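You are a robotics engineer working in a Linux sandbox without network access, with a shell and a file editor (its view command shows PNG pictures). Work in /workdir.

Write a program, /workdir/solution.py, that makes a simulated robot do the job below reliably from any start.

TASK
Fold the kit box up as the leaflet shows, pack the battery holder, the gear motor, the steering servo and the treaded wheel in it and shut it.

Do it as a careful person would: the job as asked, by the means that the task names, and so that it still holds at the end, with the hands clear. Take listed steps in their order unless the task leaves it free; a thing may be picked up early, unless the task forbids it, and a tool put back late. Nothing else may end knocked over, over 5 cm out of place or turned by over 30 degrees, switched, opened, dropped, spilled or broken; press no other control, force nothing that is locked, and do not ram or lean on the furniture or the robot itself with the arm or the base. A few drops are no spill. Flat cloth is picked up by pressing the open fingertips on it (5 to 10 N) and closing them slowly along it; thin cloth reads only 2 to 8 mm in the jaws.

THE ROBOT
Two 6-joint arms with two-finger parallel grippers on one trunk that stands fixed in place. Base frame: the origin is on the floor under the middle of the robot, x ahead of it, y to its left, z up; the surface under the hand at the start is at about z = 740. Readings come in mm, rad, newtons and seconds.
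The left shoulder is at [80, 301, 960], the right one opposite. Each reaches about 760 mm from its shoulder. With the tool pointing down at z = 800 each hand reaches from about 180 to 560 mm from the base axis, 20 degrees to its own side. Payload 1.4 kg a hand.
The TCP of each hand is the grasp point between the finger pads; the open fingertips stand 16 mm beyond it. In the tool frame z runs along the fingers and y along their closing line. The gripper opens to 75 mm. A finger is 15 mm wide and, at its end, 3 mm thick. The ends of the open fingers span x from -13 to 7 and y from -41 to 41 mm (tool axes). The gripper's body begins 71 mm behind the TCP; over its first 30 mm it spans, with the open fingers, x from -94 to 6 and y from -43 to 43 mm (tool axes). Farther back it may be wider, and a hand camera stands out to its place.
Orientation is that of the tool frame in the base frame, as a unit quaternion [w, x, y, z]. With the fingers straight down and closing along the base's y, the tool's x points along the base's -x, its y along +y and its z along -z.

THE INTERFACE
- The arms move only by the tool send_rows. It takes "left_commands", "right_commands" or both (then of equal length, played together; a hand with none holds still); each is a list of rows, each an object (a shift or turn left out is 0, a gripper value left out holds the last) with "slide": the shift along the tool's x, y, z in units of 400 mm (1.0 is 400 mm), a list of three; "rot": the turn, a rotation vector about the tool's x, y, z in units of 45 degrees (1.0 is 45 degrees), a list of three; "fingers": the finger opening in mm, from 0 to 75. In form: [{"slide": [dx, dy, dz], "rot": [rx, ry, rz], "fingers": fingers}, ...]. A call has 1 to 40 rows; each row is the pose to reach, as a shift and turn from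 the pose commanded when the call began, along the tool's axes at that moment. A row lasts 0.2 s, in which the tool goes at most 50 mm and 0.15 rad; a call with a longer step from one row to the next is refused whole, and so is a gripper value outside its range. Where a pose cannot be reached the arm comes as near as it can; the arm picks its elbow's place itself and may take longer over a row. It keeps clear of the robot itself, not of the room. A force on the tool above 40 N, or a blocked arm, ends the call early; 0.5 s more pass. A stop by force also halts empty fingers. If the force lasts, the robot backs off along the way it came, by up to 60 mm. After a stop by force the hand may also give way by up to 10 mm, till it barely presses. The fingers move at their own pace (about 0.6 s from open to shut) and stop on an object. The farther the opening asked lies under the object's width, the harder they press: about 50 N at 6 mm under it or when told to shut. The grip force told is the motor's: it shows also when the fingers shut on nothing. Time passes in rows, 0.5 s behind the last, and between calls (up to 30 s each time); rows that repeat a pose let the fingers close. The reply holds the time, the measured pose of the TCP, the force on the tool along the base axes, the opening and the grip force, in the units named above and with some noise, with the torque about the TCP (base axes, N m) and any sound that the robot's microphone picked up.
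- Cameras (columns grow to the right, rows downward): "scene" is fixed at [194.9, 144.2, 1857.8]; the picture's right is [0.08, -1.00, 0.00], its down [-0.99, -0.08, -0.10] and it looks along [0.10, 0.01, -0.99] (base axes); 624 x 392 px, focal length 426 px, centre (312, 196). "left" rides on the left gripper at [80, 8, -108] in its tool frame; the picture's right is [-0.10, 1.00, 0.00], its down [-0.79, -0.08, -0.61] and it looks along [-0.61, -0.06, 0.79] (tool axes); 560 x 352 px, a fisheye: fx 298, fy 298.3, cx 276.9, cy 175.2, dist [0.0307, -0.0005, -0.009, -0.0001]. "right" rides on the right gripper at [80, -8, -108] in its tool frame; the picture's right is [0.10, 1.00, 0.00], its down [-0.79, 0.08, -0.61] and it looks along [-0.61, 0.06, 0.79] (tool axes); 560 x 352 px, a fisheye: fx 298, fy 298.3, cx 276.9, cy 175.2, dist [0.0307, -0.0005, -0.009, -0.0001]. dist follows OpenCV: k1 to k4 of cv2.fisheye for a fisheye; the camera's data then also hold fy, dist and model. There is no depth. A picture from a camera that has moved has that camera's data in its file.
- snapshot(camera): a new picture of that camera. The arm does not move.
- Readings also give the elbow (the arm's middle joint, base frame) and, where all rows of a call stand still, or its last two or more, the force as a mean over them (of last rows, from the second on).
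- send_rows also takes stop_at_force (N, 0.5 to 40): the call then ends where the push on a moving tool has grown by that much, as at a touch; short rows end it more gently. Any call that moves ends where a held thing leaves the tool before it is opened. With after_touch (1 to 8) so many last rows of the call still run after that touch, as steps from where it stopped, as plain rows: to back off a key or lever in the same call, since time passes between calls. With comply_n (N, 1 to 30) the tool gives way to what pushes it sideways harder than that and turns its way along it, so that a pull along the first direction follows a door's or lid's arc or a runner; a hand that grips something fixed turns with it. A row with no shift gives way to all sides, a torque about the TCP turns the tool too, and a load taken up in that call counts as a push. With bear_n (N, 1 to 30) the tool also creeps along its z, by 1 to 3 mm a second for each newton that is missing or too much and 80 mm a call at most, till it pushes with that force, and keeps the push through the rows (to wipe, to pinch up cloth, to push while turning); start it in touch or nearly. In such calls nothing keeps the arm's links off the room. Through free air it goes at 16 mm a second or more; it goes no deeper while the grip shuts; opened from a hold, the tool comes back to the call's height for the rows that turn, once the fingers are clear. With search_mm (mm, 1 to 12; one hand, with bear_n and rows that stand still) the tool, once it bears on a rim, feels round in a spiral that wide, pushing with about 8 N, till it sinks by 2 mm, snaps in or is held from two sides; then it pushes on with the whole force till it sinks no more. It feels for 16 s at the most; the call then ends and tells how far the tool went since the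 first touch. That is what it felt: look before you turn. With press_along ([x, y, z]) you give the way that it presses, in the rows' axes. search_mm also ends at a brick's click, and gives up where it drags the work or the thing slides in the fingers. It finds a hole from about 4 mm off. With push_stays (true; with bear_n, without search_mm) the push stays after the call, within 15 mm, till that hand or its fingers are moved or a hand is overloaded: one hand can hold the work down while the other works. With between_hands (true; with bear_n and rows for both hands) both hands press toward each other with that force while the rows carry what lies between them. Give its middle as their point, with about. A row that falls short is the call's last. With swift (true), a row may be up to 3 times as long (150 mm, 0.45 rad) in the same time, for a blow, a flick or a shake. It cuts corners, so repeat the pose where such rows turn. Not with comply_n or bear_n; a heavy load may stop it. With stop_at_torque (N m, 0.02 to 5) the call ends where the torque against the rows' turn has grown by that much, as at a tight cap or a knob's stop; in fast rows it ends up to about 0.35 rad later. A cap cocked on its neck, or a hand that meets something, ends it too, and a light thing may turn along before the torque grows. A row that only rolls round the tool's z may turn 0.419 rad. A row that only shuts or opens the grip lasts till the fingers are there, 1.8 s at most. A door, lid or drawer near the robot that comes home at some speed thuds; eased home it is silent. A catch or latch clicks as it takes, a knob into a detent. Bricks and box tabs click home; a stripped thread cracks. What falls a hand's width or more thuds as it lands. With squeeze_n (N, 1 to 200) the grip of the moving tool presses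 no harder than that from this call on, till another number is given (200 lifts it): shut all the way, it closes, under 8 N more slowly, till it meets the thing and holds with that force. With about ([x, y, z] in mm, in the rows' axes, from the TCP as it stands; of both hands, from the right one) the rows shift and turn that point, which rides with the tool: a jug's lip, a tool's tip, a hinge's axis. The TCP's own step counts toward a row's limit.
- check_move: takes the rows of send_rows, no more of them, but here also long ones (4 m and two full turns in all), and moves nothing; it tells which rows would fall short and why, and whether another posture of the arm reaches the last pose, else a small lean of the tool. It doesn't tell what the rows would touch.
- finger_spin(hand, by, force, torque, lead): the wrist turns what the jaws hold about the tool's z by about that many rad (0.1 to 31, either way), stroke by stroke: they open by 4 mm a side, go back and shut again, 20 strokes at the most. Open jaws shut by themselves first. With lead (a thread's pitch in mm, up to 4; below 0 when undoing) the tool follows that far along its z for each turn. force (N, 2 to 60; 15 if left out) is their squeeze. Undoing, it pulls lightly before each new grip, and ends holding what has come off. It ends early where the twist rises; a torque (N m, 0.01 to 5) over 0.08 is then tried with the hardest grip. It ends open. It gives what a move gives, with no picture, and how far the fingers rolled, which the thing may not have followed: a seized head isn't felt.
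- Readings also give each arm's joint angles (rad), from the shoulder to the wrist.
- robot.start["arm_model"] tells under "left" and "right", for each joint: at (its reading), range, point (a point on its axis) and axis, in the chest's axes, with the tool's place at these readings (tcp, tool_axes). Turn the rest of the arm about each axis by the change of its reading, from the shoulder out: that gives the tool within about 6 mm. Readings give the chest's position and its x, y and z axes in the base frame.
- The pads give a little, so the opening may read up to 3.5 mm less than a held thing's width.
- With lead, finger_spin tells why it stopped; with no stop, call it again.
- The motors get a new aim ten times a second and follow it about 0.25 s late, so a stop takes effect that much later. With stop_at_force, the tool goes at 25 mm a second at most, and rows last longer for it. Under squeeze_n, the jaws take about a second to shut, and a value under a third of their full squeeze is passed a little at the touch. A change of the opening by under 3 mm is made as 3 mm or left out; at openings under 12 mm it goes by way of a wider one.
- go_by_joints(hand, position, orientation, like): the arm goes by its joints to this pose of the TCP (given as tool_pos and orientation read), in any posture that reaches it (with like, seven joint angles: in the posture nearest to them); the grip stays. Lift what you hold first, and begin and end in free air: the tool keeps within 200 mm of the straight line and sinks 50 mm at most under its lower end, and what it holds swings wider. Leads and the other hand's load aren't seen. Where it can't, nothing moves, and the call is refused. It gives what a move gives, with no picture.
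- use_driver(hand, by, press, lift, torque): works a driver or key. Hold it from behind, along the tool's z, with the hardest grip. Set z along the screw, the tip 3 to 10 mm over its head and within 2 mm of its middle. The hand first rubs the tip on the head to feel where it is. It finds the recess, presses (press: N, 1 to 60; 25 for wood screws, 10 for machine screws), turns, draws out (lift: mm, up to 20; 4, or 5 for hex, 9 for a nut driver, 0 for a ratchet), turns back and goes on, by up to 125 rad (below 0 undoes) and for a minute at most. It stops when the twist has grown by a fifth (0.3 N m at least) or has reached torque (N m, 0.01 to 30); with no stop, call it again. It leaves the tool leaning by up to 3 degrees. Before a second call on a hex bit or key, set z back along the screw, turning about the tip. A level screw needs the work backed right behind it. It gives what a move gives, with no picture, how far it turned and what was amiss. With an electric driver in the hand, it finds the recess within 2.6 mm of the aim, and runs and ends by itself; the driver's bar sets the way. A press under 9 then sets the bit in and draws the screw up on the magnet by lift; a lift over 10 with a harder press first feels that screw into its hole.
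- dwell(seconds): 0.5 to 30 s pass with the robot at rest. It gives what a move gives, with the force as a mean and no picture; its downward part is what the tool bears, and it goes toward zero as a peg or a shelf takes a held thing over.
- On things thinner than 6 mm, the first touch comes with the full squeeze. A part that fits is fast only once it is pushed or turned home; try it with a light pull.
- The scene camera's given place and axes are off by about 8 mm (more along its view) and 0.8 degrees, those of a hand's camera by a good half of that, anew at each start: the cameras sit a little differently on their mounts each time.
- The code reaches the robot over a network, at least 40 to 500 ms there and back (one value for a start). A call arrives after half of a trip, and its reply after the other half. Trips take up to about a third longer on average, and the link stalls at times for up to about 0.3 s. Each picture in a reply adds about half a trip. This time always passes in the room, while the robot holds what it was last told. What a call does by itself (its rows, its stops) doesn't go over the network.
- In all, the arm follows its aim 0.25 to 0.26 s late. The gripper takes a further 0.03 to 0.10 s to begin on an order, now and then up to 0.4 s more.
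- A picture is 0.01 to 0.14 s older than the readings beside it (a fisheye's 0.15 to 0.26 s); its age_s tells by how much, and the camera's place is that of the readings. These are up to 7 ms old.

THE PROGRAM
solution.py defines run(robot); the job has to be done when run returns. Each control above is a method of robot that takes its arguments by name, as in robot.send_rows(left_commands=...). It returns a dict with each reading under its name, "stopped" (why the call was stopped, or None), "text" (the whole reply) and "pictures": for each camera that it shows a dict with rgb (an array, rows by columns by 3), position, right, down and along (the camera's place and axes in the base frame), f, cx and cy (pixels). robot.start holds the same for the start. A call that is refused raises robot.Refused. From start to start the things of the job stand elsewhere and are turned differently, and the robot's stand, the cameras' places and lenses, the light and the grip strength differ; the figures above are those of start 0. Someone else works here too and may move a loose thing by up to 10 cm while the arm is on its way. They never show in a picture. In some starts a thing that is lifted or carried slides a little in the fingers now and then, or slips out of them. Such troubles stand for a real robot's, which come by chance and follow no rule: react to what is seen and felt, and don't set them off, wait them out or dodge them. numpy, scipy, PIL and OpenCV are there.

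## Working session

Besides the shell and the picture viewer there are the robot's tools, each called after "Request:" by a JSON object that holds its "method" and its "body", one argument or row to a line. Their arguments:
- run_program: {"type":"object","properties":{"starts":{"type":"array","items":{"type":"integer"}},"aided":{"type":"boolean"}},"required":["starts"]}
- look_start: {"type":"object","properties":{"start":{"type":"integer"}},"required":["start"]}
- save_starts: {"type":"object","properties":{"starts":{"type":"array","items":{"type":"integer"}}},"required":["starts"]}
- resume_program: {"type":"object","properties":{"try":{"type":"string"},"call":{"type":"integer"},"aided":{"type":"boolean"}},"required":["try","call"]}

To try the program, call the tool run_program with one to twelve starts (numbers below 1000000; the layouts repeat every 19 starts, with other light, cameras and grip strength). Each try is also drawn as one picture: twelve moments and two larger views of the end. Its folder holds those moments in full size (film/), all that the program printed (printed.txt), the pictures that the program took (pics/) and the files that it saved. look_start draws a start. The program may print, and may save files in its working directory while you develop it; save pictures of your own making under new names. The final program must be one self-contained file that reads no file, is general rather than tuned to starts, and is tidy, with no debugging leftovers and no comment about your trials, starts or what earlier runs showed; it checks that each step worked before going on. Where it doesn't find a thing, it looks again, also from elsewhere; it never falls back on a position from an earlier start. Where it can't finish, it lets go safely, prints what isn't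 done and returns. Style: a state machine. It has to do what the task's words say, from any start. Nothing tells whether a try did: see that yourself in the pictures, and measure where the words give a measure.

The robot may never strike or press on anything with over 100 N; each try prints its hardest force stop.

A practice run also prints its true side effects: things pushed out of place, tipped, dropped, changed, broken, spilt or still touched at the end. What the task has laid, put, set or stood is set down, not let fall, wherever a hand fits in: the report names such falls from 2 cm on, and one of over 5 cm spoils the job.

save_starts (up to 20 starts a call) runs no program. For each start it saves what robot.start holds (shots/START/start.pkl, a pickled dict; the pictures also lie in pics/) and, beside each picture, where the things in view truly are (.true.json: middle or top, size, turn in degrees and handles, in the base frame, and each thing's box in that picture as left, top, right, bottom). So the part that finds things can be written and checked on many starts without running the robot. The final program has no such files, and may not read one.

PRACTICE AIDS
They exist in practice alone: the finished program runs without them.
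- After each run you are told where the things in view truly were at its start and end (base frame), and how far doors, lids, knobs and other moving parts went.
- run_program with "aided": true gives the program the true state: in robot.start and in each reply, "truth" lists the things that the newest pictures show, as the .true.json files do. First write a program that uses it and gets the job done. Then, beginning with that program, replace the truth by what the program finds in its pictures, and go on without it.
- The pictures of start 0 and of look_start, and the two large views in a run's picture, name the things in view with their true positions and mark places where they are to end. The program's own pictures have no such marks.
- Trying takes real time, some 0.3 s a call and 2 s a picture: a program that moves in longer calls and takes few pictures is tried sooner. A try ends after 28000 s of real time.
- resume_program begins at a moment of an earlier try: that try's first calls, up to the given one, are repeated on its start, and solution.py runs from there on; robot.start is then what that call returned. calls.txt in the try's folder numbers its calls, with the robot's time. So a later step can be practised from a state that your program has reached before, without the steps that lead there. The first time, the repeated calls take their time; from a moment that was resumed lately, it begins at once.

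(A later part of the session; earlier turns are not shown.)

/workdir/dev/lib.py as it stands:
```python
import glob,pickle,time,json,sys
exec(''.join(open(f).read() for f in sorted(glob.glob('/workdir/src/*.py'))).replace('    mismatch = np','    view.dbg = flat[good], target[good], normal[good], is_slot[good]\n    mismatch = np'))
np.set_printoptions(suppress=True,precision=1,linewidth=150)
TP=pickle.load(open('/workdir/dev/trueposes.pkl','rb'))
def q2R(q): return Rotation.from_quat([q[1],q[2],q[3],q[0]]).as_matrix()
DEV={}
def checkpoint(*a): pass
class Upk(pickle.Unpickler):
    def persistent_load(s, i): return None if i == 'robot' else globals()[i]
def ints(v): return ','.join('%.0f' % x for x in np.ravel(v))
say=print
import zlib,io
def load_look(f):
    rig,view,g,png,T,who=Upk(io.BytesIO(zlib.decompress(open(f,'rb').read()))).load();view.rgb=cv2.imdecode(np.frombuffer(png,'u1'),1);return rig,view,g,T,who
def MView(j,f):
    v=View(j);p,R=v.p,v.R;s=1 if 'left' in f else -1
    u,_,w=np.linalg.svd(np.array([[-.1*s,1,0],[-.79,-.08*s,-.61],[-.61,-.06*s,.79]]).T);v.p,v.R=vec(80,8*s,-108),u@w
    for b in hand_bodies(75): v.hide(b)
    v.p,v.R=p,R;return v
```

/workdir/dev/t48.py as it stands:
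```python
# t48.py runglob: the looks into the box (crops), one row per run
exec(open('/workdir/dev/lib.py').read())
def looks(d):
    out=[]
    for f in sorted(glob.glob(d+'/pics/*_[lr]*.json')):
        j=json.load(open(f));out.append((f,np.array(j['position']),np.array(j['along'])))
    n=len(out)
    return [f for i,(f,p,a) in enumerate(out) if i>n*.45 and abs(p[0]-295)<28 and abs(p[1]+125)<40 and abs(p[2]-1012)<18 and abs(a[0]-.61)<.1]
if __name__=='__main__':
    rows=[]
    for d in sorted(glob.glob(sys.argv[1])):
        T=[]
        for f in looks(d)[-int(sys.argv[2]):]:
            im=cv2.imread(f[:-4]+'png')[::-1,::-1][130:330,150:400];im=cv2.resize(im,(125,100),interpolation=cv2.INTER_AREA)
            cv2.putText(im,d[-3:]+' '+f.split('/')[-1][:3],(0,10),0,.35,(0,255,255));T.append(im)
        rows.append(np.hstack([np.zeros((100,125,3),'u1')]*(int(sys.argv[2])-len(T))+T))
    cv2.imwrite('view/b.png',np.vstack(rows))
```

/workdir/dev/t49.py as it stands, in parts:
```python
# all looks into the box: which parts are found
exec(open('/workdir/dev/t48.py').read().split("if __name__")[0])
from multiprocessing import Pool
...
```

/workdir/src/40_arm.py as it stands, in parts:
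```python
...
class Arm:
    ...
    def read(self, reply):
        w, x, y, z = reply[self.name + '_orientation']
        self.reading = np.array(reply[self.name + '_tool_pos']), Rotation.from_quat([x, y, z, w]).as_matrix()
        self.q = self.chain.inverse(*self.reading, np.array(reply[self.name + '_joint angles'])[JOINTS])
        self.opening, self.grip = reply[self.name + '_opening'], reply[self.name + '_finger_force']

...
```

Request:
{"method": "run_program", "body": {
  "starts": [133,134,135,136,138,139,141,143,144,147,149,150]
}}

```text
start 133: the program ran to its end; ended at 1091 s after 439 calls; force stops 0; side effects: none; picture: runs/116_start133/film.png
truly, at the start (base frame, mm): kit box middle [368.0, 117.0, 741.0], turned -30.0 degrees; battery holder middle [573.0, 13.0, 749.0], turned -137.0 degrees; kit box inside top [369.0, 119.0, 743.0], turned -30.0 degrees; gear motor middle [367.0, 531.0, 749.0], turned 68.0 degrees; steering servo middle [587.0, 440.0, 749.0], turned 14.0 degrees; treaded wheel middle [261.0, -211.0, 749.0], turned 151.0 degrees; kit box inner wall middle [287.0, -21.0, 741.0], turned to 0.0 degrees (shut 90.0, open 0.0); kit box wall top middle [301.0, 2.0, 741.0], turned to -0.0 degrees (shut 90.0, open 0.0); kit box front wall middle [315.0, 26.0, 741.0], turned to -0.0 degrees (shut 90.0, open 0.0); kit box left front ear middle [218.0, 80.0, 741.0], turned to -0.0 degrees (shut 90.0, open 0.0); kit box right front ear middle [409.0, -31.0, 741.0], turned to -0.0 degrees (shut 90.0, open 0.0); kit box left back ear middle [325.0, 264.0, 741.0], turned to 0.0 degrees (shut 90.0, open 0.0); kit box left side middle [272.0, 173.0, 741.0], turned to 0.0 degrees (shut 90.0, open 0.0); kit box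 left lid wing middle [386.0, 349.0, 741.0], turned to 0.0 degrees (shut 90.0, open 0.0); kit box back wall middle [421.0, 209.0, 741.0], turned to -0.0 degrees (shut 90.0, open 0.0); kit box right side middle [464.0, 62.0, 741.0], turned to 0.0 degrees (shut 90.0, open 0.0)
truly, at the end (base frame, mm): kit box middle [394.0, -101.0, 741.0], turned 5.0 degrees; kit box inside top [394.0, -99.0, 743.0], turned 5.0 degrees; steering servo middle [352.0, -65.0, 752.0], turned 5.0 degrees; kit box wall top middle [400.0, -179.0, 790.0], turned to 79.8 degrees (shut 90.0, open 0.0); kit box front wall middle [401.0, -183.0, 766.0], turned to 89.5 degrees (shut 90.0, open 0.0); kit box lid flap middle [400.0, -171.0, 763.0], turned to 84.7 degrees (shut 90.0, open 0.0); kit box left side middle [308.0, -108.0, 766.0], turned to 89.7 degrees (shut 90.0, open 0.0); kit box left lid wing middle [316.0, -103.0, 768.0], turned to 101.7 degrees (shut 90.0, open 0.0); kit box lid middle [394.0, -94.0, 786.0], turned to 94.9 degrees (shut 90.0, open 0.0); kit box right side middle [481.0, -94.0, 766.0], turned to 89.7 degrees (shut 90.0, open 0.0); kit box back wall middle [387.0, -19.0, 766.0], turned to 87.6 degrees (shut 90.0, open 0.0)
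truly, parts that move: kit box inner wall turns from 90 (shut) to 0 (open) degrees: 0 at the start, -0.8 to 115.7 on the way, 99.4 at the end; kit box wall top turns from 90 (shut) to 0 (open) degrees: -0 at the start, -0 to 103.5 on the way, 79.8 at the end; kit box front wall turns from 90 (shut) to 0 (open) degrees: -0 at the start, -0.1 to 90.7 on the way, 89.5 at the end; kit box left front ear turns from 90 (shut) to 0 (open) degrees: -0 at the start, -71.2 to 166.6 on the way, 89.6 at the end; kit box right front ear turns from 90 (shut) to 0 (open) degrees: -0 at the start, -28.2 to 159.9 on the way, 89.6 at the end; kit box left back ear turns from 90 (shut) to 0 (open) degrees: 0 at the start, -71.2 to 165 on the way, 89.8 at the end; kit box left side turns from 90 (shut) to 0 (open) degrees: 0 at the start, 0 to 158.8 on the way, 89.7 at the end; kit box left lid wing turns from 90 (shut) to 0 (open) degrees: 0 at the start, 0 to 172 on the way, 101.7 at the end
The box is folded, packed and shut.

start 134: the program ran to its end; ended at 1190 s after 481 calls; force stops 0; side effects: none; picture: runs/116_start134/film.png
truly, at the start (base frame, mm): kit box middle [306.0, -58.0, 741.0], turned 33.0 degrees; battery holder middle [518.0, -86.0, 749.0], turned -89.0 degrees; kit box inside top [305.0, -56.0, 743.0], turned 33.0 degrees; gear motor middle [324.0, 287.0, 749.0], turned 41.0 degrees; steering servo middle [413.0, 170.0, 749.0], turned 109.0 degrees; treaded wheel middle [225.0, -349.0, 749.0], turned 178.0 degrees; kit box right back ear middle [340.0, 91.0, 741.0], turned to 0.0 degrees (shut 90.0, open 0.0); kit box back wall middle [248.0, 30.0, 741.0], turned to -0.0 degrees (shut 90.0, open 0.0); kit box right lid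 wing middle [275.0, 172.0, 741.0], turned to 0.0 degrees (shut 90.0, open 0.0); kit box right side middle [398.0, 3.0, 741.0], turned to 0.0 degrees (shut 90.0, open 0.0); kit box lid middle [192.0, 114.0, 741.0], turned to -0.0 degrees (shut 90.0, open 0.0); kit box left front ear middle [273.0, -208.0, 741.0], turned to -0.0 degrees (shut 90.0, open 0.0); kit box front wall middle [364.0, -146.0, 741.0], turned to -0.0 degrees (shut 90.0, open 0.0); kit box left back ear middle [156.0, -31.0, 741.0], turned to 0.0 degrees (shut 90.0, open 0.0); kit box left side middle [214.0, -119.0, 741.0], turned to 0.0 degrees (shut 90.0, open 0.0); kit box wall top middle [379.0, -169.0, 741.0], turned to -0.0 degrees (shut 90.0, open 0.0)
truly, at the end (base frame, mm): kit box middle [391.0, -109.0, 741.0], turned 5.0 degrees; kit box inside top [391.0, -107.0, 743.0], turned 5.0 degrees; steering servo middle [351.0, -79.0, 752.0], turned -174.0 degrees; kit box wall top middle [398.0, -187.0, 790.0], turned to 79.7 degrees (shut 90.0, open 0.0); kit box front wall middle [399.0, -190.0, 766.0], turned to 89.5 degrees (shut 90.0, open 0.0); kit box inner wall middle [398.0, -183.0, 767.0], turned to 99.4 degrees (shut 90.0, open 0.0); kit box lid flap middle [398.0, -179.0, 763.0], turned to 84.8 degrees (shut 90.0, open 0.0); kit box left side middle [305.0, -117.0, 766.0], turned to 89.7 degrees (shut 90.0, open 0.0); kit box left lid wing middle [313.0, -112.0, 768.0], turned to 101.7 degrees (shut 90.0, open 0.0); kit box lid middle [390.0, -102.0, 786.0], turned to 94.9 degrees (shut 90.0, open 0.0); kit box right side middle [477.0, -101.0, 766.0], turned to 89.7 degrees (shut 90.0, open 0.0); kit box back wall middle [383.0, -27.0, 766.0], turned to 87.6 degrees (shut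 90.0, open 0.0)
truly, parts that move: kit box right back ear turns from 90 (shut) to 0 (open) degrees: 0 at the start, -51.9 to 158.7 on the way, 89.8 at the end; kit box back wall turns from 90 (shut) to 0 (open) degrees: -0 at the start, -5.3 to 90.6 on the way, 87.6 at the end; kit box right lid wing turns from 90 (shut) to 0 (open) degrees: 0 at the start, 0 to 172 on the way, 101.8 at the end; kit box right side turns from 90 (shut) to 0 (open) degrees: 0 at the start, 0 to 152.9 on the way, 89.7 at the end; kit box lid turns from 90 (shut) to 0 (open) degrees: -0 at the start, -0.6 to 94.9 on the way, 94.9 at the end; kit box left front ear turns from 90 (shut) to 0 (open) degrees: -0 at the start, -45 to 166.3 on the way, 89.6 at the end; kit box front wall turns from 90 (shut) to 0 (open) degrees: -0 at the start, -0.1 to 90.8 on the way, 89.5 at the end; kit box left back ear turns from 90 (shut) to 0 (open) degrees: 0 at the start, -45.2 to 164.5 on the way, 89.8 at the end
The box is folded, packed and shut.

start 135: the program ran to its end; ended at 1097 s after 443 calls; force stops 0; side effects: none; picture: runs/116_start135/film.png
truly, at the start (base frame, mm): kit box middle [323.0, -131.0, 741.0], turned -7.0 degrees; battery holder middle [563.0, -464.0, 749.0], turned 145.0 degrees; kit box inside top [323.0, -130.0, 743.0], turned -7.0 degrees; gear motor middle [315.0, 368.0, 749.0], turned 47.0 degrees; steering servo middle [460.0, 205.0, 749.0], turned 104.0 degrees; treaded wheel middle [378.0, -428.0, 749.0], turned 46.0 degrees; kit box wall top middle [307.0, -263.0, 741.0], turned to -0.0 degrees (shut 90.0, open 0.0); kit box inner wall middle [303.0, -290.0, 741.0], turned to 0.0 degrees (shut 90.0, open 0.0); kit box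 front wall middle [310.0, -236.0, 741.0], turned to -0.0 degrees (shut 90.0, open 0.0); kit box left front ear middle [200.0, -225.0, 741.0], turned to -0.0 degrees (shut 90.0, open 0.0); kit box right front ear middle [420.0, -251.0, 741.0], turned to -0.0 degrees (shut 90.0, open 0.0); kit box left side middle [213.0, -118.0, 741.0], turned to 0.0 degrees (shut 90.0, open 0.0); kit box right side middle [433.0, -145.0, 741.0], turned to 0.0 degrees (shut 90.0, open 0.0); kit box lid flap middle [359.0, 169.0, 741.0], turned to 0.0 degrees (shut 90.0, open 0.0); kit box back wall middle [335.0, -26.0, 741.0], turned to -0.0 degrees (shut 90.0, open 0.0); kit box left back ear middle [226.0, -13.0, 741.0], turned to 0.0 degrees (shut 90.0, open 0.0)
truly, at the end (base frame, mm): kit box inside top [393.0, -107.0, 743.0], turned 4.0 degrees; steering servo middle [354.0, -74.0, 752.0], turned -177.0 degrees; kit box wall top middle [398.0, -188.0, 790.0], turned to 79.7 degrees (shut 90.0, open 0.0); kit box front wall middle [399.0, -191.0, 766.0], turned to 89.5 degrees (shut 90.0, open 0.0); kit box lid flap middle [398.0, -179.0, 763.0], turned to 84.8 degrees (shut 90.0, open 0.0); kit box left side middle [307.0, -115.0, 766.0], turned to 89.7 degrees (shut 90.0, open 0.0); kit box left lid wing middle [315.0, -109.0, 768.0], turned to 101.8 degrees (shut 90.0, open 0.0); kit box lid middle [393.0, -102.0, 786.0], turned to 94.9 degrees (shut 90.0, open 0.0); kit box right side middle [480.0, -104.0, 766.0], turned to 89.7 degrees (shut 90.0, open 0.0); kit box back wall middle [388.0, -27.0, 766.0], turned to 87.6 degrees (shut 90.0, open 0.0)
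truly, parts that move: kit box wall top turns from 90 (shut) to 0 (open) degrees: -0 at the start, -0 to 97.8 on the way, 79.7 at the end; kit box inner wall turns from 90 (shut) to 0 (open) degrees: 0 at the start, -0.1 to 113.6 on the way, 99.4 at the end; kit box front wall turns from 90 (shut) to 0 (open) degrees: -0 at the start, -0.1 to 90.8 on the way, 89.5 at the end; kit box left front ear turns from 90 (shut) to 0 (open) degrees: -0 at the start, -41.2 to 166.3 on the way, 89.6 at the end; kit box right front ear turns from 90 (shut) to 0 (open) degrees: -0 at the start, -50.8 to 163.3 on the way, 89.6 at the end; kit box left side turns from 90 (shut) to 0 (open) degrees: 0 at the start, 0 to 152.2 on the way, 89.7 at the end; kit box right side turns from 90 (shut) to 0 (open) degrees: 0 at the start, 0 to 153.4 on the way, 89.7 at the end; kit box lid flap turns from 90 (shut) to 0 (open) degrees: 0 at the start, 0 to 111.7 on the way, 84.8 at the end
The box is folded, packed and shut.

start 136: the program ran to its end; ended at 1091 s after 405 calls; force stops 0; side effects: none; picture: runs/116_start136/film.png
truly, at the start (base frame, mm): kit box middle [357.0, -132.0, 741.0], turned -9.0 degrees; battery holder middle [438.0, -417.0, 749.0], turned 53.0 degrees; kit box inside top [357.0, -130.0, 743.0], turned -9.0 degrees; gear motor middle [441.0, 262.0, 749.0], turned -70.0 degrees; steering servo middle [284.0, 199.0, 749.0], turned -140.0 degrees; treaded wheel middle [612.0, -343.0, 749.0], turned 178.0 degrees; kit box front wall middle [340.0, -236.0, 741.0], turned to -0.0 degrees (shut 90.0, open 0.0); kit box left lid wing middle [291.0, 91.0, 741.0], turned to 0.0 degrees (shut 90.0, open 0.0); kit box wall top middle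 [336.0, -263.0, 741.0], turned to -0.0 degrees (shut 90.0, open 0.0); kit box left back ear middle [265.0, -11.0, 741.0], turned to 0.0 degrees (shut 90.0, open 0.0); kit box inner wall middle [332.0, -290.0, 741.0], turned to 0.0 degrees (shut 90.0, open 0.0); kit box left front ear middle [231.0, -220.0, 741.0], turned to -0.0 degrees (shut 90.0, open 0.0); kit box lid middle [390.0, 72.0, 741.0], turned to 0.0 degrees (shut 90.0, open 0.0); kit box right front ear middle [449.0, -255.0, 741.0], turned to -0.0 degrees (shut 90.0, open 0.0); kit box left side middle [248.0, -114.0, 741.0], turned to 0.0 degrees (shut 90.0, open 0.0); kit box back wall middle [374.0, -27.0, 741.0], turned to -0.0 degrees (shut 90.0, open 0.0)
truly, at the end (base frame, mm): kit box inside top [384.0, -96.0, 743.0], turned 5.0 degrees; steering servo middle [340.0, -61.0, 752.0], turned -173.0 degrees; kit box wall top middle [390.0, -176.0, 790.0], turned to 80.4 degrees (shut 90.0, open 0.0); kit box front wall middle [391.0, -179.0, 766.0], turned to 89.5 degrees (shut 90.0, open 0.0); kit box lid flap middle [390.0, -168.0, 763.0], turned to 84.8 degrees (shut 90.0, open 0.0); kit box left side middle [298.0, -105.0, 766.0], turned to 89.7 degrees (shut 90.0, open 0.0); kit box left lid wing middle [306.0, -99.0, 768.0], turned to 102.2 degrees (shut 90.0, open 0.0); kit box lid middle [383.0, -91.0, 786.0], turned to 94.9 degrees (shut 90.0, open 0.0); kit box right side middle [470.0, -90.0, 766.0], turned to 89.7 degrees (shut 90.0, open 0.0); kit box back wall middle [377.0, -15.0, 766.0], turned to 87.6 degrees (shut 90.0, open 0.0)
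truly, parts that move: kit box front wall turns from 90 (shut) to 0 (open) degrees: -0 at the start, -0.1 to 90.8 on the way, 89.5 at the end; kit box left lid wing turns from 90 (shut) to 0 (open) degrees: 0 at the start, 0 to 172 on the way, 102.2 at the end; kit box wall top turns from 90 (shut) to 0 (open) degrees: -0 at the start, -0 to 103.2 on the way, 80.4 at the end; kit box left back ear turns from 90 (shut) to 0 (open) degrees: 0 at the start, -68.1 to 164.2 on the way, 89.8 at the end; kit box inner wall turns from 90 (shut) to 0 (open) degrees: 0 at the start, -0.1 to 113.1 on the way, 98.7 at the end; kit box left front ear turns from 90 (shut) to 0 (open) degrees: -0 at the start, -68.2 to 166.8 on the way, 89.6 at the end; kit box lid turns from 90 (shut) to 0 (open) degrees: 0 at the start, -0.4 to 94.9 on the way, 94.9 at the end; kit box right front ear turns from 90 (shut) to 0 (open) degrees: -0 at the start, -45.4 to 161.8 on the way, 89.6 at the end
The box is folded, packed and shut.

start 138: the program ran to its end; ended at 1260 s after 468 calls; force stops 0; side effects: none; picture: runs/116_start138/film.png
truly, at the start (base frame, mm): kit box middle [409.0, -2.0, 742.0], turned -179.0 degrees; battery holder middle [398.0, -366.0, 749.0], turned 170.0 degrees; kit box inside top [409.0, -4.0, 743.0], turned -179.0 degrees; gear motor middle [461.0, 406.0, 749.0], turned -178.0 degrees; steering servo middle [490.0, 295.0, 749.0], turned -8.0 degrees; treaded wheel middle [624.0, -322.0, 749.0], turned 85.0 degrees; kit box right front ear middle [297.0, 104.0, 742.0], turned to 0.0 degrees (shut 90.0, open 0.0); kit box right lid wing middle [311.0, -213.0, 741.0], turned to 0.0 degrees (shut 90.0, open 0.0); kit box lid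 middle [411.0, -208.0, 741.0], turned to 0.1 degrees (shut 90.0, open 0.0); kit box back wall middle [410.0, -108.0, 742.0], turned to -0.1 degrees (shut 90.0, open 0.0); kit box right back ear middle [299.0, -109.0, 742.0], turned to -0.0 degrees (shut 90.0, open 0.0); kit box wall top middle [407.0, 131.0, 742.0], turned to 0.0 degrees (shut 90.0, open 0.0); kit box inner wall middle [407.0, 158.0, 742.0], turned to 0.0 degrees (shut 90.0, open 0.0); kit box front wall middle [407.0, 104.0, 742.0], turned to 0.0 degrees (shut 90.0, open 0.0); kit box right side middle [298.0, -4.0, 742.0], turned to -0.0 degrees (shut 90.0, open 0.0); kit box lid flap middle [412.0, -304.0, 741.0], turned to -0.0 degrees (shut 90.0, open 0.0)
truly, at the end (base frame, mm): kit box middle [390.0, 100.0, 741.0], turned 175.0 degrees; kit box inside top [389.0, 98.0, 743.0], turned 175.0 degrees; kit box wall top middle [397.0, 178.0, 790.0], turned to 79.6 degrees (shut 90.0, open 0.0); kit box front wall middle [397.0, 181.0, 766.0], turned to 89.5 degrees (shut 90.0, open 0.0); kit box inner wall middle [396.0, 174.0, 767.0], turned to 99.5 degrees (shut 90.0, open 0.0); kit box lid flap middle [396.0, 170.0, 763.0], turned to 84.8 degrees (shut 90.0, open 0.0); kit box right side middle [303.0, 108.0, 766.0], turned to 89.7 degrees (shut 90.0, open 0.0); kit box right lid wing middle [311.0, 102.0, 768.0], turned to 102.1 degrees (shut 90.0, open 0.0); kit box lid middle [389.0, 93.0, 786.0], turned to 94.8 degrees (shut 90.0, open 0.0); kit box right back ear middle [323.0, 27.0, 766.0], turned to 89.9 degrees (shut 90.0, open 0.0); kit box left side middle [476.0, 92.0, 766.0], turned to 89.7 degrees (shut 90.0, open 0.0); kit box back wall middle [382.0, 17.0, 766.0], turned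 to 87.6 degrees (shut 90.0, open 0.0)
truly, parts that move: kit box right front ear turns from 90 (shut) to 0 (open) degrees: 0 at the start, -28.9 to 166 on the way, 89.6 at the end; kit box right lid wing turns from 90 (shut) to 0 (open) degrees: 0 at the start, 0 to 172 on the way, 102.1 at the end; kit box lid turns from 90 (shut) to 0 (open) degrees: 0.1 at the start, -0.7 to 94.9 on the way, 94.8 at the end; kit box back wall turns from 90 (shut) to 0 (open) degrees: -0.1 at the start, -4.8 to 90.6 on the way, 87.6 at the end; kit box right back ear turns from 90 (shut) to 0 (open) degrees: -0 at the start, -28.8 to 164.3 on the way, 89.9 at the end; kit box wall top turns from 90 (shut) to 0 (open) degrees: 0 at the start, 0 to 97.3 on the way, 79.6 at the end; kit box inner wall turns from 90 (shut) to 0 (open) degrees: 0 at the start, -0.1 to 117.8 on the way, 99.5 at the end; kit box front wall turns from 90 (shut) to 0 (open) degrees: 0 at the start, -0.1 to 90.8 on the way, 89.5 at the end
The box is folded, packed and shut.

start 139: the program ran to its end; ended at 1239 s after 491 calls; force stops 0; side effects: none; picture: runs/116_start139/film.png
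truly, at the start (base frame, mm): kit box middle [349.0, -22.0, 741.0], turned 22.0 degrees; battery holder middle [587.0, -40.0, 749.0], turned -9.0 degrees; kit box inside top [349.0, -20.0, 743.0], turned 22.0 degrees; gear motor middle [445.0, 316.0, 749.0], turned 58.0 degrees; steering servo middle [370.0, 442.0, 749.0], turned -134.0 degrees; treaded wheel middle [561.0, -131.0, 749.0], turned 112.0 degrees; kit box left front ear middle [288.0, -163.0, 741.0], turned to -0.0 degrees (shut 90.0, open 0.0); kit box left side middle [247.0, -64.0, 741.0], turned to 0.0 degrees (shut 90.0, open 0.0); kit box front wall middle [390.0, -120.0, 741.0], turned to -0.0 degrees (shut 90.0, open 0.0); kit box wall top middle [400.0, -145.0, 741.0], turned to -0.0 degrees (shut 90.0, open 0.0); kit box inner wall middle [410.0, -170.0, 741.0], turned to 0.0 degrees (shut 90.0, open 0.0); kit box lid middle [271.0, 169.0, 741.0], turned to -0.0 degrees (shut 90.0, open 0.0); kit box right lid wing middle [362.0, 210.0, 741.0], turned to 0.0 degrees (shut 90.0, open 0.0); kit box lid flap middle [234.0, 257.0, 741.0], turned to 0.0 degrees (shut 90.0, open 0.0); kit box left back ear middle [207.0, 33.0, 741.0], turned to 0.0 degrees (shut 90.0, open 0.0); kit box back wall middle [309.0, 76.0, 741.0], turned to -0.0 degrees (shut 90.0, open 0.0)
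truly, at the end (base frame, mm): kit box inside top [397.0, -108.0, 743.0], turned 6.0 degrees; steering servo middle [356.0, -77.0, 752.0], turned -171.0 degrees; kit box wall top middle [406.0, -188.0, 790.0], turned to 80.0 degrees (shut 90.0, open 0.0); kit box front wall middle [406.0, -191.0, 766.0], turned to 89.5 degrees (shut 90.0, open 0.0); kit box inner wall middle [405.0, -184.0, 767.0], turned to 99.1 degrees (shut 90.0, open 0.0); kit box left side middle [311.0, -119.0, 766.0], turned to 89.7 degrees (shut 90.0, open 0.0); kit box lid flap middle [405.0, -180.0, 763.0], turned to 84.7 degrees (shut 90.0, open 0.0); kit box left lid wing middle [319.0, -113.0, 768.0], turned to 102.0 degrees (shut 90.0, open 0.0); kit box lid middle [397.0, -103.0, 786.0], turned to 94.9 degrees (shut 90.0, open 0.0); kit box right side middle [484.0, -101.0, 766.0], turned to 89.7 degrees (shut 90.0, open 0.0); kit box back wall middle [389.0, -28.0, 766.0], turned to 87.6 degrees (shut 90.0, open 0.0)
truly, parts that move: kit box left front ear turns from 90 (shut) to 0 (open) degrees: -0 at the start, -69.3 to 166.8 on the way, 89.6 at the end; kit box left side turns from 90 (shut) to 0 (open) degrees: 0 at the start, 0 to 158.3 on the way, 89.7 at the end; kit box front wall turns from 90 (shut) to 0 (open) degrees: -0 at the start, -0.1 to 90.8 on the way, 89.5 at the end; kit box wall top turns from 90 (shut) to 0 (open) degrees: -0 at the start, -0 to 98 on the way, 80 at the end; kit box inner wall turns from 90 (shut) to 0 (open) degrees: 0 at the start, -0.1 to 113.4 on the way, 99.1 at the end; kit box lid turns from 90 (shut) to 0 (open) degrees: -0 at the start, -0.6 to 94.9 on the way, 94.9 at the end; kit box right lid wing turns from 90 (shut) to 0 (open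) degrees: 0 at the start, 0 to 172 on the way, 101.9 at the end; kit box lid flap turns from 90 (shut) to 0 (open) degrees: 0 at the start, 0 to 109.5 on the way, 84.7 at the end
Trouble while folding the sides up: a move was cut short.
The box is folded, packed and shut.

start 141: the program ran to its end; ended at 1105 s after 445 calls; force stops 0; side effects: none; picture: runs/116_start141/film.png
truly, at the start (base frame, mm): kit box middle [416.0, -180.0, 741.0], turned -10.0 degrees; battery holder middle [605.0, -352.0, 749.0], turned -123.0 degrees; kit box inside top [416.0, -178.0, 743.0], turned -10.0 degrees; gear motor middle [567.0, 303.0, 749.0], turned 147.0 degrees; steering servo middle [572.0, 213.0, 749.0], turned 2.0 degrees; treaded wheel middle [482.0, -431.0, 749.0], turned 70.0 degrees; kit box front wall middle [398.0, -284.0, 741.0], turned to -0.0 degrees (shut 90.0, open 0.0); kit box wall top middle [394.0, -311.0, 741.0], turned to -0.0 degrees (shut 90.0, open 0.0); kit box inner wall middle [389.0, -338.0, 741.0], turned to 0.0 degrees (shut 90.0, open 0.0); kit box left front ear middle [289.0, -268.0, 741.0], turned to -0.0 degrees (shut 90.0, open 0.0); kit box left side middle [307.0, -162.0, 741.0], turned to 0.0 degrees (shut 90.0, open 0.0); kit box right front ear middle [507.0, -304.0, 741.0], turned to -0.0 degrees (shut 90.0, open 0.0); kit box right side middle [525.0, -198.0, 741.0], turned to 0.0 degrees (shut 90.0, open 0.0); kit box back wall middle [433.0, -76.0, 741.0], turned to -0.0 degrees (shut 90.0, open 0.0); kit box left back ear middle [324.0, -58.0, 741.0], turned to 0.0 degrees (shut 90.0, open 0.0); kit box right back ear middle [542.0, -95.0, 741.0], turned to 0.0 degrees (shut 90.0, open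 0.0)
truly, at the end (base frame, mm): kit box inside top [394.0, -102.0, 743.0], turned 4.0 degrees; steering servo middle [354.0, -66.0, 752.0], turned 5.0 degrees; kit box wall top middle [399.0, -182.0, 790.0], turned to 79.6 degrees (shut 90.0, open 0.0); kit box front wall middle [400.0, -186.0, 766.0], turned to 89.5 degrees (shut 90.0, open 0.0); kit box lid flap middle [399.0, -174.0, 763.0], turned to 84.8 degrees (shut 90.0, open 0.0); kit box left side middle [307.0, -110.0, 766.0], turned to 89.7 degrees (shut 90.0, open 0.0); kit box left lid wing middle [315.0, -105.0, 768.0], turned to 101.7 degrees (shut 90.0, open 0.0); kit box lid middle [393.0, -97.0, 786.0], turned to 94.9 degrees (shut 90.0, open 0.0); kit box right side middle [480.0, -98.0, 766.0], turned to 89.7 degrees (shut 90.0, open 0.0); kit box back wall middle [388.0, -22.0, 766.0], turned to 87.6 degrees (shut 90.0, open 0.0)
truly, parts that move: kit box front wall turns from 90 (shut) to 0 (open) degrees: -0 at the start, -0.1 to 90.9 on the way, 89.5 at the end; kit box wall top turns from 90 (shut) to 0 (open) degrees: -0 at the start, -0 to 97.8 on the way, 79.6 at the end; kit box inner wall turns from 90 (shut) to 0 (open) degrees: 0 at the start, -0.2 to 112.7 on the way, 99.5 at the end; kit box left front ear turns from 90 (shut) to 0 (open) degrees: -0 at the start, -62.2 to 166.5 on the way, 89.6 at the end; kit box left side turns from 90 (shut) to 0 (open) degrees: 0 at the start, 0 to 156 on the way, 89.7 at the end; kit box right front ear turns from 90 (shut) to 0 (open) degrees: -0 at the start, -45.7 to 159 on the way, 89.6 at the end; kit box right side turns from 90 (shut) to 0 (open) degrees: 0 at the start, 0 to 151.1 on the way, 89.7 at the end; kit box back wall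 turns from 90 (shut) to 0 (open) degrees: -0 at the start, -4.1 to 90.6 on the way, 87.6 at the end
The box is folded, packed and shut.

start 143: the program ran to its end; ended at 1147 s after 468 calls; force stops 0; side effects: none; picture: runs/116_start143/film.png
truly, at the start (base frame, mm): kit box middle [446.0, 37.0, 741.0], turned -24.0 degrees; battery holder middle [640.0, -201.0, 749.0], turned 88.0 degrees; kit box inside top [446.0, 39.0, 743.0], turned -24.0 degrees; gear motor middle [403.0, 413.0, 749.0], turned 2.0 degrees; steering servo middle [606.0, 405.0, 749.0], turned -2.0 degrees; treaded wheel middle [363.0, -279.0, 749.0], turned 70.0 degrees; kit box inner wall middle [381.0, -109.0, 741.0], turned to 0.0 degrees (shut 90.0, open 0.0); kit box wall top middle [392.0, -85.0, 741.0], turned to -0.0 degrees (shut 90.0, open 0.0); kit box left front ear middle [301.0, -17.0, 741.0], turned to -0.0 degrees (shut 90.0, open 0.0); kit box front wall middle [403.0, -60.0, 741.0], turned to -0.0 degrees (shut 90.0, open 0.0); kit box right front ear middle [503.0, -106.0, 741.0], turned to -0.0 degrees (shut 90.0, open 0.0); kit box left side middle [344.0, 82.0, 741.0], turned to 0.0 degrees (shut 90.0, open 0.0); kit box left back ear middle [387.0, 178.0, 741.0], turned to 0.0 degrees (shut 90.0, open 0.0); kit box left lid wing middle [438.0, 269.0, 741.0], turned to 0.0 degrees (shut 90.0, open 0.0); kit box right side middle [547.0, -8.0, 741.0], turned to 0.0 degrees (shut 90.0, open 0.0); kit box back wall middle [488.0, 134.0, 741.0], turned to -0.0 degrees (shut 90.0, open 0.0)
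truly, at the end (base frame, mm): kit box inside top [396.0, -87.0, 743.0], turned 2.0 degrees; steering servo middle [358.0, -50.0, 752.0], turned 3.0 degrees; kit box wall top middle [399.0, -167.0, 790.0], turned to 80.0 degrees (shut 90.0, open 0.0); kit box front wall middle [399.0, -170.0, 766.0], turned to 89.5 degrees (shut 90.0, open 0.0); kit box lid flap middle [398.0, -159.0, 763.0], turned to 84.7 degrees (shut 90.0, open 0.0); kit box left side middle [309.0, -91.0, 766.0], turned to 89.7 degrees (shut 90.0, open 0.0); kit box left lid wing middle [317.0, -86.0, 768.0], turned to 101.6 degrees (shut 90.0, open 0.0); kit box lid middle [396.0, -81.0, 786.0], turned to 94.9 degrees (shut 90.0, open 0.0); kit box right side middle [482.0, -85.0, 766.0], turned to 89.7 degrees (shut 90.0, open 0.0); kit box back wall middle [393.0, -6.0, 766.0], turned to 87.6 degrees (shut 90.0, open 0.0)
truly, parts that move: kit box inner wall turns from 90 (shut) to 0 (open) degrees: 0 at the start, -0.2 to 115.3 on the way, 99.1 at the end; kit box wall top turns from 90 (shut) to 0 (open) degrees: -0 at the start, -0 to 98.6 on the way, 80 at the end; kit box left front ear turns from 90 (shut) to 0 (open) degrees: -0 at the start, -41.6 to 165.8 on the way, 89.6 at the end; kit box front wall turns from 90 (shut) to 0 (open) degrees: -0 at the start, -0.1 to 90.7 on the way, 89.5 at the end; kit box right front ear turns from 90 (shut) to 0 (open) degrees: -0 at the start, -39.5 to 157.3 on the way, 89.6 at the end; kit box left side turns from 90 (shut) to 0 (open) degrees: 0 at the start, 0 to 152.3 on the way, 89.7 at the end; kit box left back ear turns from 90 (shut) to 0 (open) degrees: 0 at the start, -42 to 164.9 on the way, 89.8 at the end; kit box left lid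 wing turns from 90 (shut) to 0 (open) degrees: 0 at the start, -0.2 to 172 on the way, 101.6 at the end
The box is folded, packed and shut.

start 144: the program ran to its end; ended at 1230 s after 473 calls; force stops 0; side effects: none; picture: runs/116_start144/film.png
truly, at the start (base frame, mm): kit box middle [316.0, -47.0, 741.0], turned -5.0 degrees; battery holder middle [518.0, -151.0, 749.0], turned 113.0 degrees; kit box inside top [316.0, -45.0, 743.0], turned -5.0 degrees; gear motor middle [518.0, 145.0, 749.0], turned 96.0 degrees; steering servo middle [361.0, 411.0, 749.0], turned -29.0 degrees; treaded wheel middle [278.0, -344.0, 749.0], turned -60.0 degrees; kit box front wall middle [308.0, -152.0, 741.0], turned to -0.0 degrees (shut 90.0, open 0.0); kit box wall top middle [305.0, -179.0, 741.0], turned to -0.0 degrees (shut 90.0, open 0.0); kit box inner wall middle [303.0, -206.0, 741.0], turned to 0.0 degrees (shut 90.0, open 0.0); kit box right front ear middle [418.0, -163.0, 741.0], turned to -0.0 degrees (shut 90.0, open 0.0); kit box left front ear middle [197.0, -145.0, 741.0], turned to -0.0 degrees (shut 90.0, open 0.0); kit box right side middle [426.0, -55.0, 741.0], turned to 0.0 degrees (shut 90.0, open 0.0); kit box left side middle [205.0, -38.0, 741.0], turned to 0.0 degrees (shut 90.0, open 0.0); kit box left back ear middle [214.0, 67.0, 741.0], turned to 0.0 degrees (shut 90.0, open 0.0); kit box left lid wing middle [232.0, 170.0, 741.0], turned to 0.0 degrees (shut 90.0, open 0.0); kit box back wall middle [324.0, 59.0, 741.0], turned to -0.0 degrees (shut 90.0, open 0.0)
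truly, at the end (base frame, mm): kit box middle [389.0, -113.0, 741.0], turned 5.0 degrees; battery holder middle [424.0, -147.0, 752.0], turned -175.0 degrees; kit box inside top [389.0, -111.0, 743.0], turned 5.0 degrees; gear motor middle [414.0, -65.0, 752.0], turned -175.0 degrees; steering servo middle [348.0, -79.0, 752.0], turned 6.0 degrees; kit box wall top middle [396.0, -191.0, 790.0], turned to 80.5 degrees (shut 90.0, open 0.0); kit box front wall middle [396.0, -194.0, 766.0], turned to 89.5 degrees (shut 90.0, open 0.0); kit box inner wall middle [396.0, -187.0, 767.0], turned to 98.6 degrees (shut 90.0, open 0.0); kit box lid flap middle [395.0, -183.0, 763.0], turned to 84.7 degrees (shut 90.0, open 0.0); kit box left side middle [303.0, -120.0, 766.0], turned to 89.7 degrees (shut 90.0, open 0.0); kit box left lid wing middle [311.0, -115.0, 768.0], turned to 101.9 degrees (shut 90.0, open 0.0); kit box lid middle [389.0, -106.0, 786.0], turned to 94.9 degrees (shut 90.0, open 0.0); kit box left back ear middle [323.0, -40.0, 766.0], turned to 89.9 degrees (shut 90.0, open 0.0); kit box right lid wing middle [467.0, -101.0, 768.0], turned to 101.8 degrees (shut 90.0, open 0.0); kit box right side middle [476.0, -105.0, 766.0], turned to 89.7 degrees (shut 90.0, open 0.0); kit box back wall middle [382.0, -31.0, 766.0], turned to 87.6 degrees (shut 90.0, open 0.0)
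truly, parts that move: kit box front wall turns from 90 (shut) to 0 (open) degrees: -0 at the start, -0.1 to 90.8 on the way, 89.5 at the end; kit box wall top turns from 90 (shut) to 0 (open) degrees: -0 at the start, -0 to 103.9 on the way, 80.5 at the end; kit box inner wall turns from 90 (shut) to 0 (open) degrees: 0 at the start, -1.3 to 111.7 on the way, 98.6 at the end; kit box right front ear turns from 90 (shut) to 0 (open) degrees: -0 at the start, -60.2 to 162.7 on the way, 89.9 at the end; kit box left front ear turns from 90 (shut) to 0 (open) degrees: -0 at the start, -42.4 to 166.2 on the way, 89.6 at the end; kit box right side turns from 90 (shut) to 0 (open) degrees: 0 at the start, 0 to 155.3 on the way, 89.7 at the end; kit box left side turns from 90 (shut) to 0 (open) degrees: 0 at the start, 0 to 152.5 on the way, 89.7 at the end; kit box left back ear turns from 90 (shut) to 0 (open) degrees: 0 at the start, -42.8 to 163.7 on the way, 89.9 at the end
Trouble while packing the parts: a move was cut short.
The box is folded, packed and shut.

start 147: the program ran to its end; ended at 1098 s after 439 calls; force stops 0; side effects: none; picture: runs/116_start147/film.png
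truly, at the start (base frame, mm): kit box middle [403.0, -221.0, 741.0], turned -10.0 degrees; battery holder middle [546.0, -496.0, 749.0], turned -58.0 degrees; kit box inside top [403.0, -219.0, 743.0], turned -10.0 degrees; gear motor middle [461.0, 276.0, 749.0], turned 38.0 degrees; steering servo middle [556.0, 225.0, 749.0], turned -118.0 degrees; treaded wheel middle [383.0, -488.0, 749.0], turned 47.0 degrees; kit box front wall middle [385.0, -325.0, 741.0], turned to -0.0 degrees (shut 90.0, open 0.0); kit box wall top middle [380.0, -352.0, 741.0], turned to -0.0 degrees (shut 90.0, open 0.0); kit box inner wall middle [376.0, -379.0, 741.0], turned to 0.0 degrees (shut 90.0, open 0.0); kit box left front ear middle [276.0, -308.0, 741.0], turned to -0.0 degrees (shut 90.0, open 0.0); kit box left side middle [294.0, -202.0, 741.0], turned to 0.0 degrees (shut 90.0, open 0.0); kit box right front ear middle [494.0, -346.0, 741.0], turned to -0.0 degrees (shut 90.0, open 0.0); kit box right side middle [512.0, -240.0, 741.0], turned to 0.0 degrees (shut 90.0, open 0.0); kit box back wall middle [421.0, -117.0, 741.0], turned to -0.0 degrees (shut 90.0, open 0.0); kit box left back ear middle [312.0, -99.0, 741.0], turned to 0.0 degrees (shut 90.0, open 0.0); kit box right back ear middle [530.0, -136.0, 741.0], turned to 0.0 degrees (shut 90.0, open 0.0)
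truly, at the end (base frame, mm): kit box inside top [392.0, -94.0, 743.0], turned 7.0 degrees; steering servo middle [349.0, -62.0, 752.0], turned -173.0 degrees; kit box wall top middle [402.0, -173.0, 790.0], turned to 81.4 degrees (shut 90.0, open 0.0); kit box front wall middle [402.0, -177.0, 766.0], turned to 89.5 degrees (shut 90.0, open 0.0); kit box lid flap middle [401.0, -165.0, 763.0], turned to 84.7 degrees (shut 90.0, open 0.0); kit box left side middle [306.0, -106.0, 766.0], turned to 89.7 degrees (shut 90.0, open 0.0); kit box left lid wing middle [314.0, -101.0, 768.0], turned to 101.3 degrees (shut 90.0, open 0.0); kit box lid middle [391.0, -89.0, 786.0], turned to 94.9 degrees (shut 90.0, open 0.0); kit box right side middle [478.0, -85.0, 766.0], turned to 89.7 degrees (shut 90.0, open 0.0); kit box back wall middle [382.0, -14.0, 766.0], turned to 87.6 degrees (shut 90.0, open 0.0)
truly, parts that move: kit box front wall turns from 90 (shut) to 0 (open) degrees: -0 at the start, -0.1 to 90.7 on the way, 89.5 at the end; kit box wall top turns from 90 (shut) to 0 (open) degrees: -0 at the start, -0 to 97.8 on the way, 81.4 at the end; kit box inner wall turns from 90 (shut) to 0 (open) degrees: 0 at the start, 0 to 114.9 on the way, 97.7 at the end; kit box left front ear turns from 90 (shut) to 0 (open) degrees: -0 at the start, -47.7 to 165.7 on the way, 89.6 at the end; kit box left side turns from 90 (shut) to 0 (open) degrees: 0 at the start, 0 to 154.1 on the way, 89.7 at the end; kit box right front ear turns from 90 (shut) to 0 (open) degrees: -0 at the start, -41.3 to 161.1 on the way, 89.6 at the end; kit box right side turns from 90 (shut) to 0 (open) degrees: 0 at the start, 0 to 150 on the way, 89.7 at the end; kit box back wall turns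 from 90 (shut) to 0 (open) degrees: -0 at the start, -5.3 to 90.6 on the way, 87.6 at the end
The box is folded, packed and shut.

start 149: the program ran to its end; ended at 1068 s after 430 calls; force stops 0; side effects: none; picture: runs/116_start149/film.png
truly, at the start (base frame, mm): kit box middle [412.0, -56.0, 741.0], turned -3.0 degrees; battery holder middle [567.0, -41.0, 751.0], turned -25.0 degrees; kit box inside top [412.0, -55.0, 743.0], turned -3.0 degrees; gear motor middle [349.0, 334.0, 749.0], turned -133.0 degrees; steering servo middle [577.0, 83.0, 749.0], turned 57.0 degrees; treaded wheel middle [495.0, -430.0, 749.0], turned 10.0 degrees; kit box left back ear middle [308.0, 55.0, 741.0], turned to 0.0 degrees (shut 90.0, open 0.0); kit box left lid wing middle [324.0, 159.0, 741.0], turned to 0.0 degrees (shut 90.0, open 0.0); kit box left front ear middle [295.0, -157.0, 741.0], turned to -0.0 degrees (shut 90.0, open 0.0); kit box left side middle [301.0, -50.0, 741.0], turned to 0.0 degrees (shut 90.0, open 0.0); kit box front wall middle [406.0, -162.0, 742.0], turned to -0.0 degrees (shut 90.0, open 0.0); kit box wall top middle [404.0, -189.0, 742.0], turned to -0.0 degrees (shut 90.0, open 0.0); kit box back wall middle [418.0, 49.0, 741.0], turned to 0.0 degrees (shut 90.0, open 0.0); kit box inner wall middle [402.0, -216.0, 742.0], turned to -0.0 degrees (shut 90.0, open 0.0); kit box lid middle [424.0, 150.0, 741.0], turned to -0.0 degrees (shut 90.0, open 0.0); kit box lid flap middle [430.0, 245.0, 741.0], turned to 0.0 degrees (shut 90.0, open 0.0)
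truly, at the end (base frame, mm): kit box inside top [393.0, -108.0, 743.0], turned 4.0 degrees; gear motor middle [366.0, -149.0, 752.0], turned -177.0 degrees; kit box wall top middle [399.0, -188.0, 790.0], turned to 80.2 degrees (shut 90.0, open 0.0); kit box front wall middle [399.0, -191.0, 766.0], turned to 89.5 degrees (shut 90.0, open 0.0); kit box inner wall middle [399.0, -184.0, 767.0], turned to 98.9 degrees (shut 90.0, open 0.0); kit box lid flap middle [398.0, -179.0, 763.0], turned to 84.7 degrees (shut 90.0, open 0.0); kit box left side middle [307.0, -116.0, 766.0], turned to 89.7 degrees (shut 90.0, open 0.0); kit box left lid wing middle [315.0, -111.0, 768.0], turned to 101.9 degrees (shut 90.0, open 0.0); kit box lid middle [393.0, -102.0, 786.0], turned to 94.9 degrees (shut 90.0, open 0.0); kit box right side middle [479.0, -103.0, 766.0], turned to 89.7 degrees (shut 90.0, open 0.0); kit box back wall middle [387.0, -27.0, 766.0], turned to 87.6 degrees (shut 90.0, open 0.0)
truly, parts that move: kit box left back ear turns from 90 (shut) to 0 (open) degrees: 0 at the start, -52.1 to 163.7 on the way, 89.8 at the end; kit box left lid wing turns from 90 (shut) to 0 (open) degrees: 0 at the start, 0 to 172 on the way, 101.9 at the end; kit box left front ear turns from 90 (shut) to 0 (open) degrees: -0 at the start, -51.8 to 165.8 on the way, 89.6 at the end; kit box left side turns from 90 (shut) to 0 (open) degrees: 0 at the start, 0 to 155.2 on the way, 89.7 at the end; kit box front wall turns from 90 (shut) to 0 (open) degrees: -0 at the start, -0.1 to 90.8 on the way, 89.5 at the end; kit box wall top turns from 90 (shut) to 0 (open) degrees: -0 at the start, -0 to 101.8 on the way, 80.2 at the end; kit box back wall turns from 90 (shut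) to 0 (open) degrees: 0 at the start, -4.4 to 90.6 on the way, 87.6 at the end; kit box inner wall turns from 90 (shut) to 0 (open) degrees: -0 at the start, -0.1 to 111.5 on the way, 98.9 at the end
The box is folded, packed and shut.

start 150: the program ran to its end; ended at 1273 s after 533 calls; force stops 0; side effects: none; picture: runs/116_start150/film.png
truly, at the start (base frame, mm): kit box middle [401.0, 50.0, 741.0], turned -3.0 degrees; battery holder middle [462.0, -311.0, 749.0], turned 110.0 degrees; kit box inside top [401.0, 52.0, 743.0], turned -3.0 degrees; gear motor middle [498.0, 188.0, 752.0], turned 62.0 degrees; steering servo middle [234.0, 377.0, 749.0], turned -71.0 degrees; treaded wheel middle [510.0, -88.0, 752.0], turned 166.0 degrees; kit box left back ear middle [296.0, 161.0, 741.0], turned to 0.0 degrees (shut 90.0, open 0.0); kit box left lid wing middle [312.0, 265.0, 741.0], turned to 0.0 degrees (shut 90.0, open 0.0); kit box left front ear middle [284.0, -51.0, 742.0], turned to -0.0 degrees (shut 90.0, open 0.0); kit box inner wall middle [392.0, -110.0, 742.0], turned to -0.0 degrees (shut 90.0, open 0.0); kit box wall top middle [393.0, -83.0, 742.0], turned to -0.0 degrees (shut 90.0, open 0.0); kit box back wall middle [407.0, 155.0, 741.0], turned to -0.0 degrees (shut 90.0, open 0.0); kit box lid middle [412.0, 256.0, 741.0], turned to 0.0 degrees (shut 90.0, open 0.0); kit box front wall middle [395.0, -56.0, 742.0], turned to -0.0 degrees (shut 90.0, open 0.0); kit box left side middle [290.0, 56.0, 741.0], turned to 0.0 degrees (shut 90.0, open 0.0); kit box lid flap middle [418.0, 352.0, 741.0], turned to -0.0 degrees (shut 90.0, open 0.0)
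truly, at the end (base frame, mm): kit box inside top [397.0, -113.0, 743.0], turned 2.0 degrees; steering servo middle [355.0, -79.0, 752.0], turned 3.0 degrees; kit box wall top middle [399.0, -193.0, 790.0], turned to 80.7 degrees (shut 90.0, open 0.0); kit box front wall middle [399.0, -197.0, 766.0], turned to 89.5 degrees (shut 90.0, open 0.0); kit box lid flap middle [399.0, -185.0, 763.0], turned to 84.7 degrees (shut 90.0, open 0.0); kit box left side middle [310.0, -118.0, 766.0], turned to 89.7 degrees (shut 90.0, open 0.0); kit box left lid wing middle [318.0, -113.0, 768.0], turned to 101.4 degrees (shut 90.0, open 0.0); kit box lid middle [397.0, -108.0, 786.0], turned to 94.9 degrees (shut 90.0, open 0.0); kit box right side middle [483.0, -112.0, 766.0], turned to 89.7 degrees (shut 90.0, open 0.0); kit box back wall middle [394.0, -32.0, 766.0], turned to 87.6 degrees (shut 90.0, open 0.0)
truly, parts that move: kit box left back ear turns from 90 (shut) to 0 (open) degrees: 0 at the start, -38.2 to 163.9 on the way, 89.8 at the end; kit box left lid wing turns from 90 (shut) to 0 (open) degrees: 0 at the start, 0 to 172 on the way, 101.4 at the end; kit box left front ear turns from 90 (shut) to 0 (open) degrees: -0 at the start, -37.7 to 166.1 on the way, 89.6 at the end; kit box inner wall turns from 90 (shut) to 0 (open) degrees: -0 at the start, -0.1 to 113 on the way, 98.5 at the end; kit box wall top turns from 90 (shut) to 0 (open) degrees: -0 at the start, -0 to 97.8 on the way, 80.7 at the end; kit box back wall turns from 90 (shut) to 0 (open) degrees: -0 at the start, -5.6 to 90.6 on the way, 87.6 at the end; kit box lid turns from 90 (shut) to 0 (open) degrees: 0 at the start, -0.5 to 94.9 on the way, 94.9 at the end; kit box front wall turns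 from 90 (shut) to 0 (open) degrees: -0 at the start, -0.1 to 90.7 on the way, 89.5 at the end
Trouble while folding the sides up: the fingers do not get round the treaded wheel.
Trouble while packing the parts: the gear motor is not where it was.
The box is folded, packed and shut.
```

```bash
cd /workdir && export OMP_NUM_THREADS=1 OPENBLAS_NUM_THREADS=1 && cat > dev/t50.py <<'E'
exec(open('/workdir/dev/t48.py').read().split("if __name__")[0].replace('abs(p[1]+125)','abs(abs(p[1])-125)'))
T=[]
for d in sorted(glob.glob(sys.argv[1])):
    f=looks(d)[-1];im=cv2.imread(f[:-4]+'png')[::-1,::-1][152:352,170:390];im=cv2.resize(im,(165,150),interpolation=cv2.INTER_AREA)
    cv2.putText(im,d[-3:]+' '+f.split('/')[-1][:3],(0,10),0,.4,(0,255,255));T.append(im)
T+=[T[0]*0]*(-len(T)%6)
cv2.imwrite('view/b.png',np.vstack([np.hstack(T[i:i+6]) for i in range(0,len(T),6)]))
E
python3 dev/t50.py 'runs/116_*'; c(){ sed -n $2p runs/116_start$1/calls.txt | awk '{printf "%s%s ", ($4=="go_by_joints"?"J":$4=="snapshot"?"S":""), ($4=="send_rows"?sprintf("%.1f",$2-t):$1); t=$2}'; echo; }; c 139 19,135; c 144 335,440; ls runs/116_start144/pics/*.png | sed 's/.*\///; s/.png//; s/ight//; s/eft//' | tail -42 | tr '\n' ' '; echo;  ls runs/116_start139/pics/*.png | sed 's/.*\///; s/.png//; s/ight//; s/eft//' | head -42 | tr '\n' ' '
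```

```text
48.2 S20 2.2 1.2 1.5 J24 1.2 1.7 2.2 3.2 1.2 1.1 1.8 1.3 1.5 4.5 3.1 S36 2.6 S38 2.5 1.7 2.1 3.4 1.1 1.8 1.3 1.6 4.0 S48 3.9 S50 5.6 6.6 S53 5.7 S55 2.1 S57 5.2 4.3 S60 7.4 3.4 S63 2.7 2.6 5.9 3.2 2.4 2.5 2.6 S71 3.4 2.6 5.9 3.2 2.5 2.6 2.6 S79 3.6 2.6 1.3 8.8 1.1 3.4 2.5 1.8 S88 2.9 2.6 1.3 8.9 0.9 4.2 2.6 1.7 S97 3.3 S99 2.7 2.6 1.8 3.5 1.8 J105 J106 2.6 2.8 2.5 S110 3.4 2.6 6.0 3.6 3.0 2.8 2.3 S118 3.4 2.6 1.4 8.9 3.7 2.7 1.7 S126 3.3 1.6 1.1 1.2 J131 2.8 1.3 9.4 J135 
933.5 4.0 5.1 1.0 3.6 5.9 2.2 3.1 2.2 S344 2.4 S346 4.0 S348 1.6 1.2 S351 1.6 1.8 2.1 5.2 1.2 1.2 2.4 1.4 1.6 1.9 S362 3.7 3.1 S365 2.2 1.2 S368 2.3 1.2 1.8 2.0 9.1 1.0 2.4 1.8 1.6 5.8 3.0 S380 4.5 3.0 S383 1.8 S385 1.6 1.8 2.0 9.2 1.5 1.2 1.1 2.2 1.4 1.7 4.9 2.9 S398 5.4 S400 2.3 1.2 1.2 S404 2.1 1.8 2.1 1.9 J409 J410 1.0 1.2 1.0 1.3 1.0 2.4 2.9 S418 2.1 S420 2.8 S422 2.1 S424 2.9 S426 2.2 S428 2.8 S430 2.1 S432 12.8 S434 5.2 S436 2.6 S438 2.1 1.9 
305_r 307_l 309_r 312_r 316_l 327_l 336_l 338_l 346_l 356_l 358_l 367_l 376_l 379_l 396_r 399_r 401_r 404_r 415_r 418_l 421_l 434_r 437_l 439_l 453_r 455_r 459_r 473_l 475_l 477_l 479_l 481_r 483_r 485_r 487_r 490_r 492_r 494_r 504_r 511_r 517_r 529_r 
000_l 000_r 000_scene 005_l 008_l 010_l 013_l 015_r 018_r 020_r 023_r 026_r 046_l 049_l 062_l 064_r 069_r 071_l 074_r 078_r 082_r 092_r 102_r 113_r 124_r 127_r 139_r 149_r 158_r 183_l 186_l 188_l 190_l 192_r 194_r 196_r 198_r 201_r 203_r 205_r 214_r 220_r 
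```

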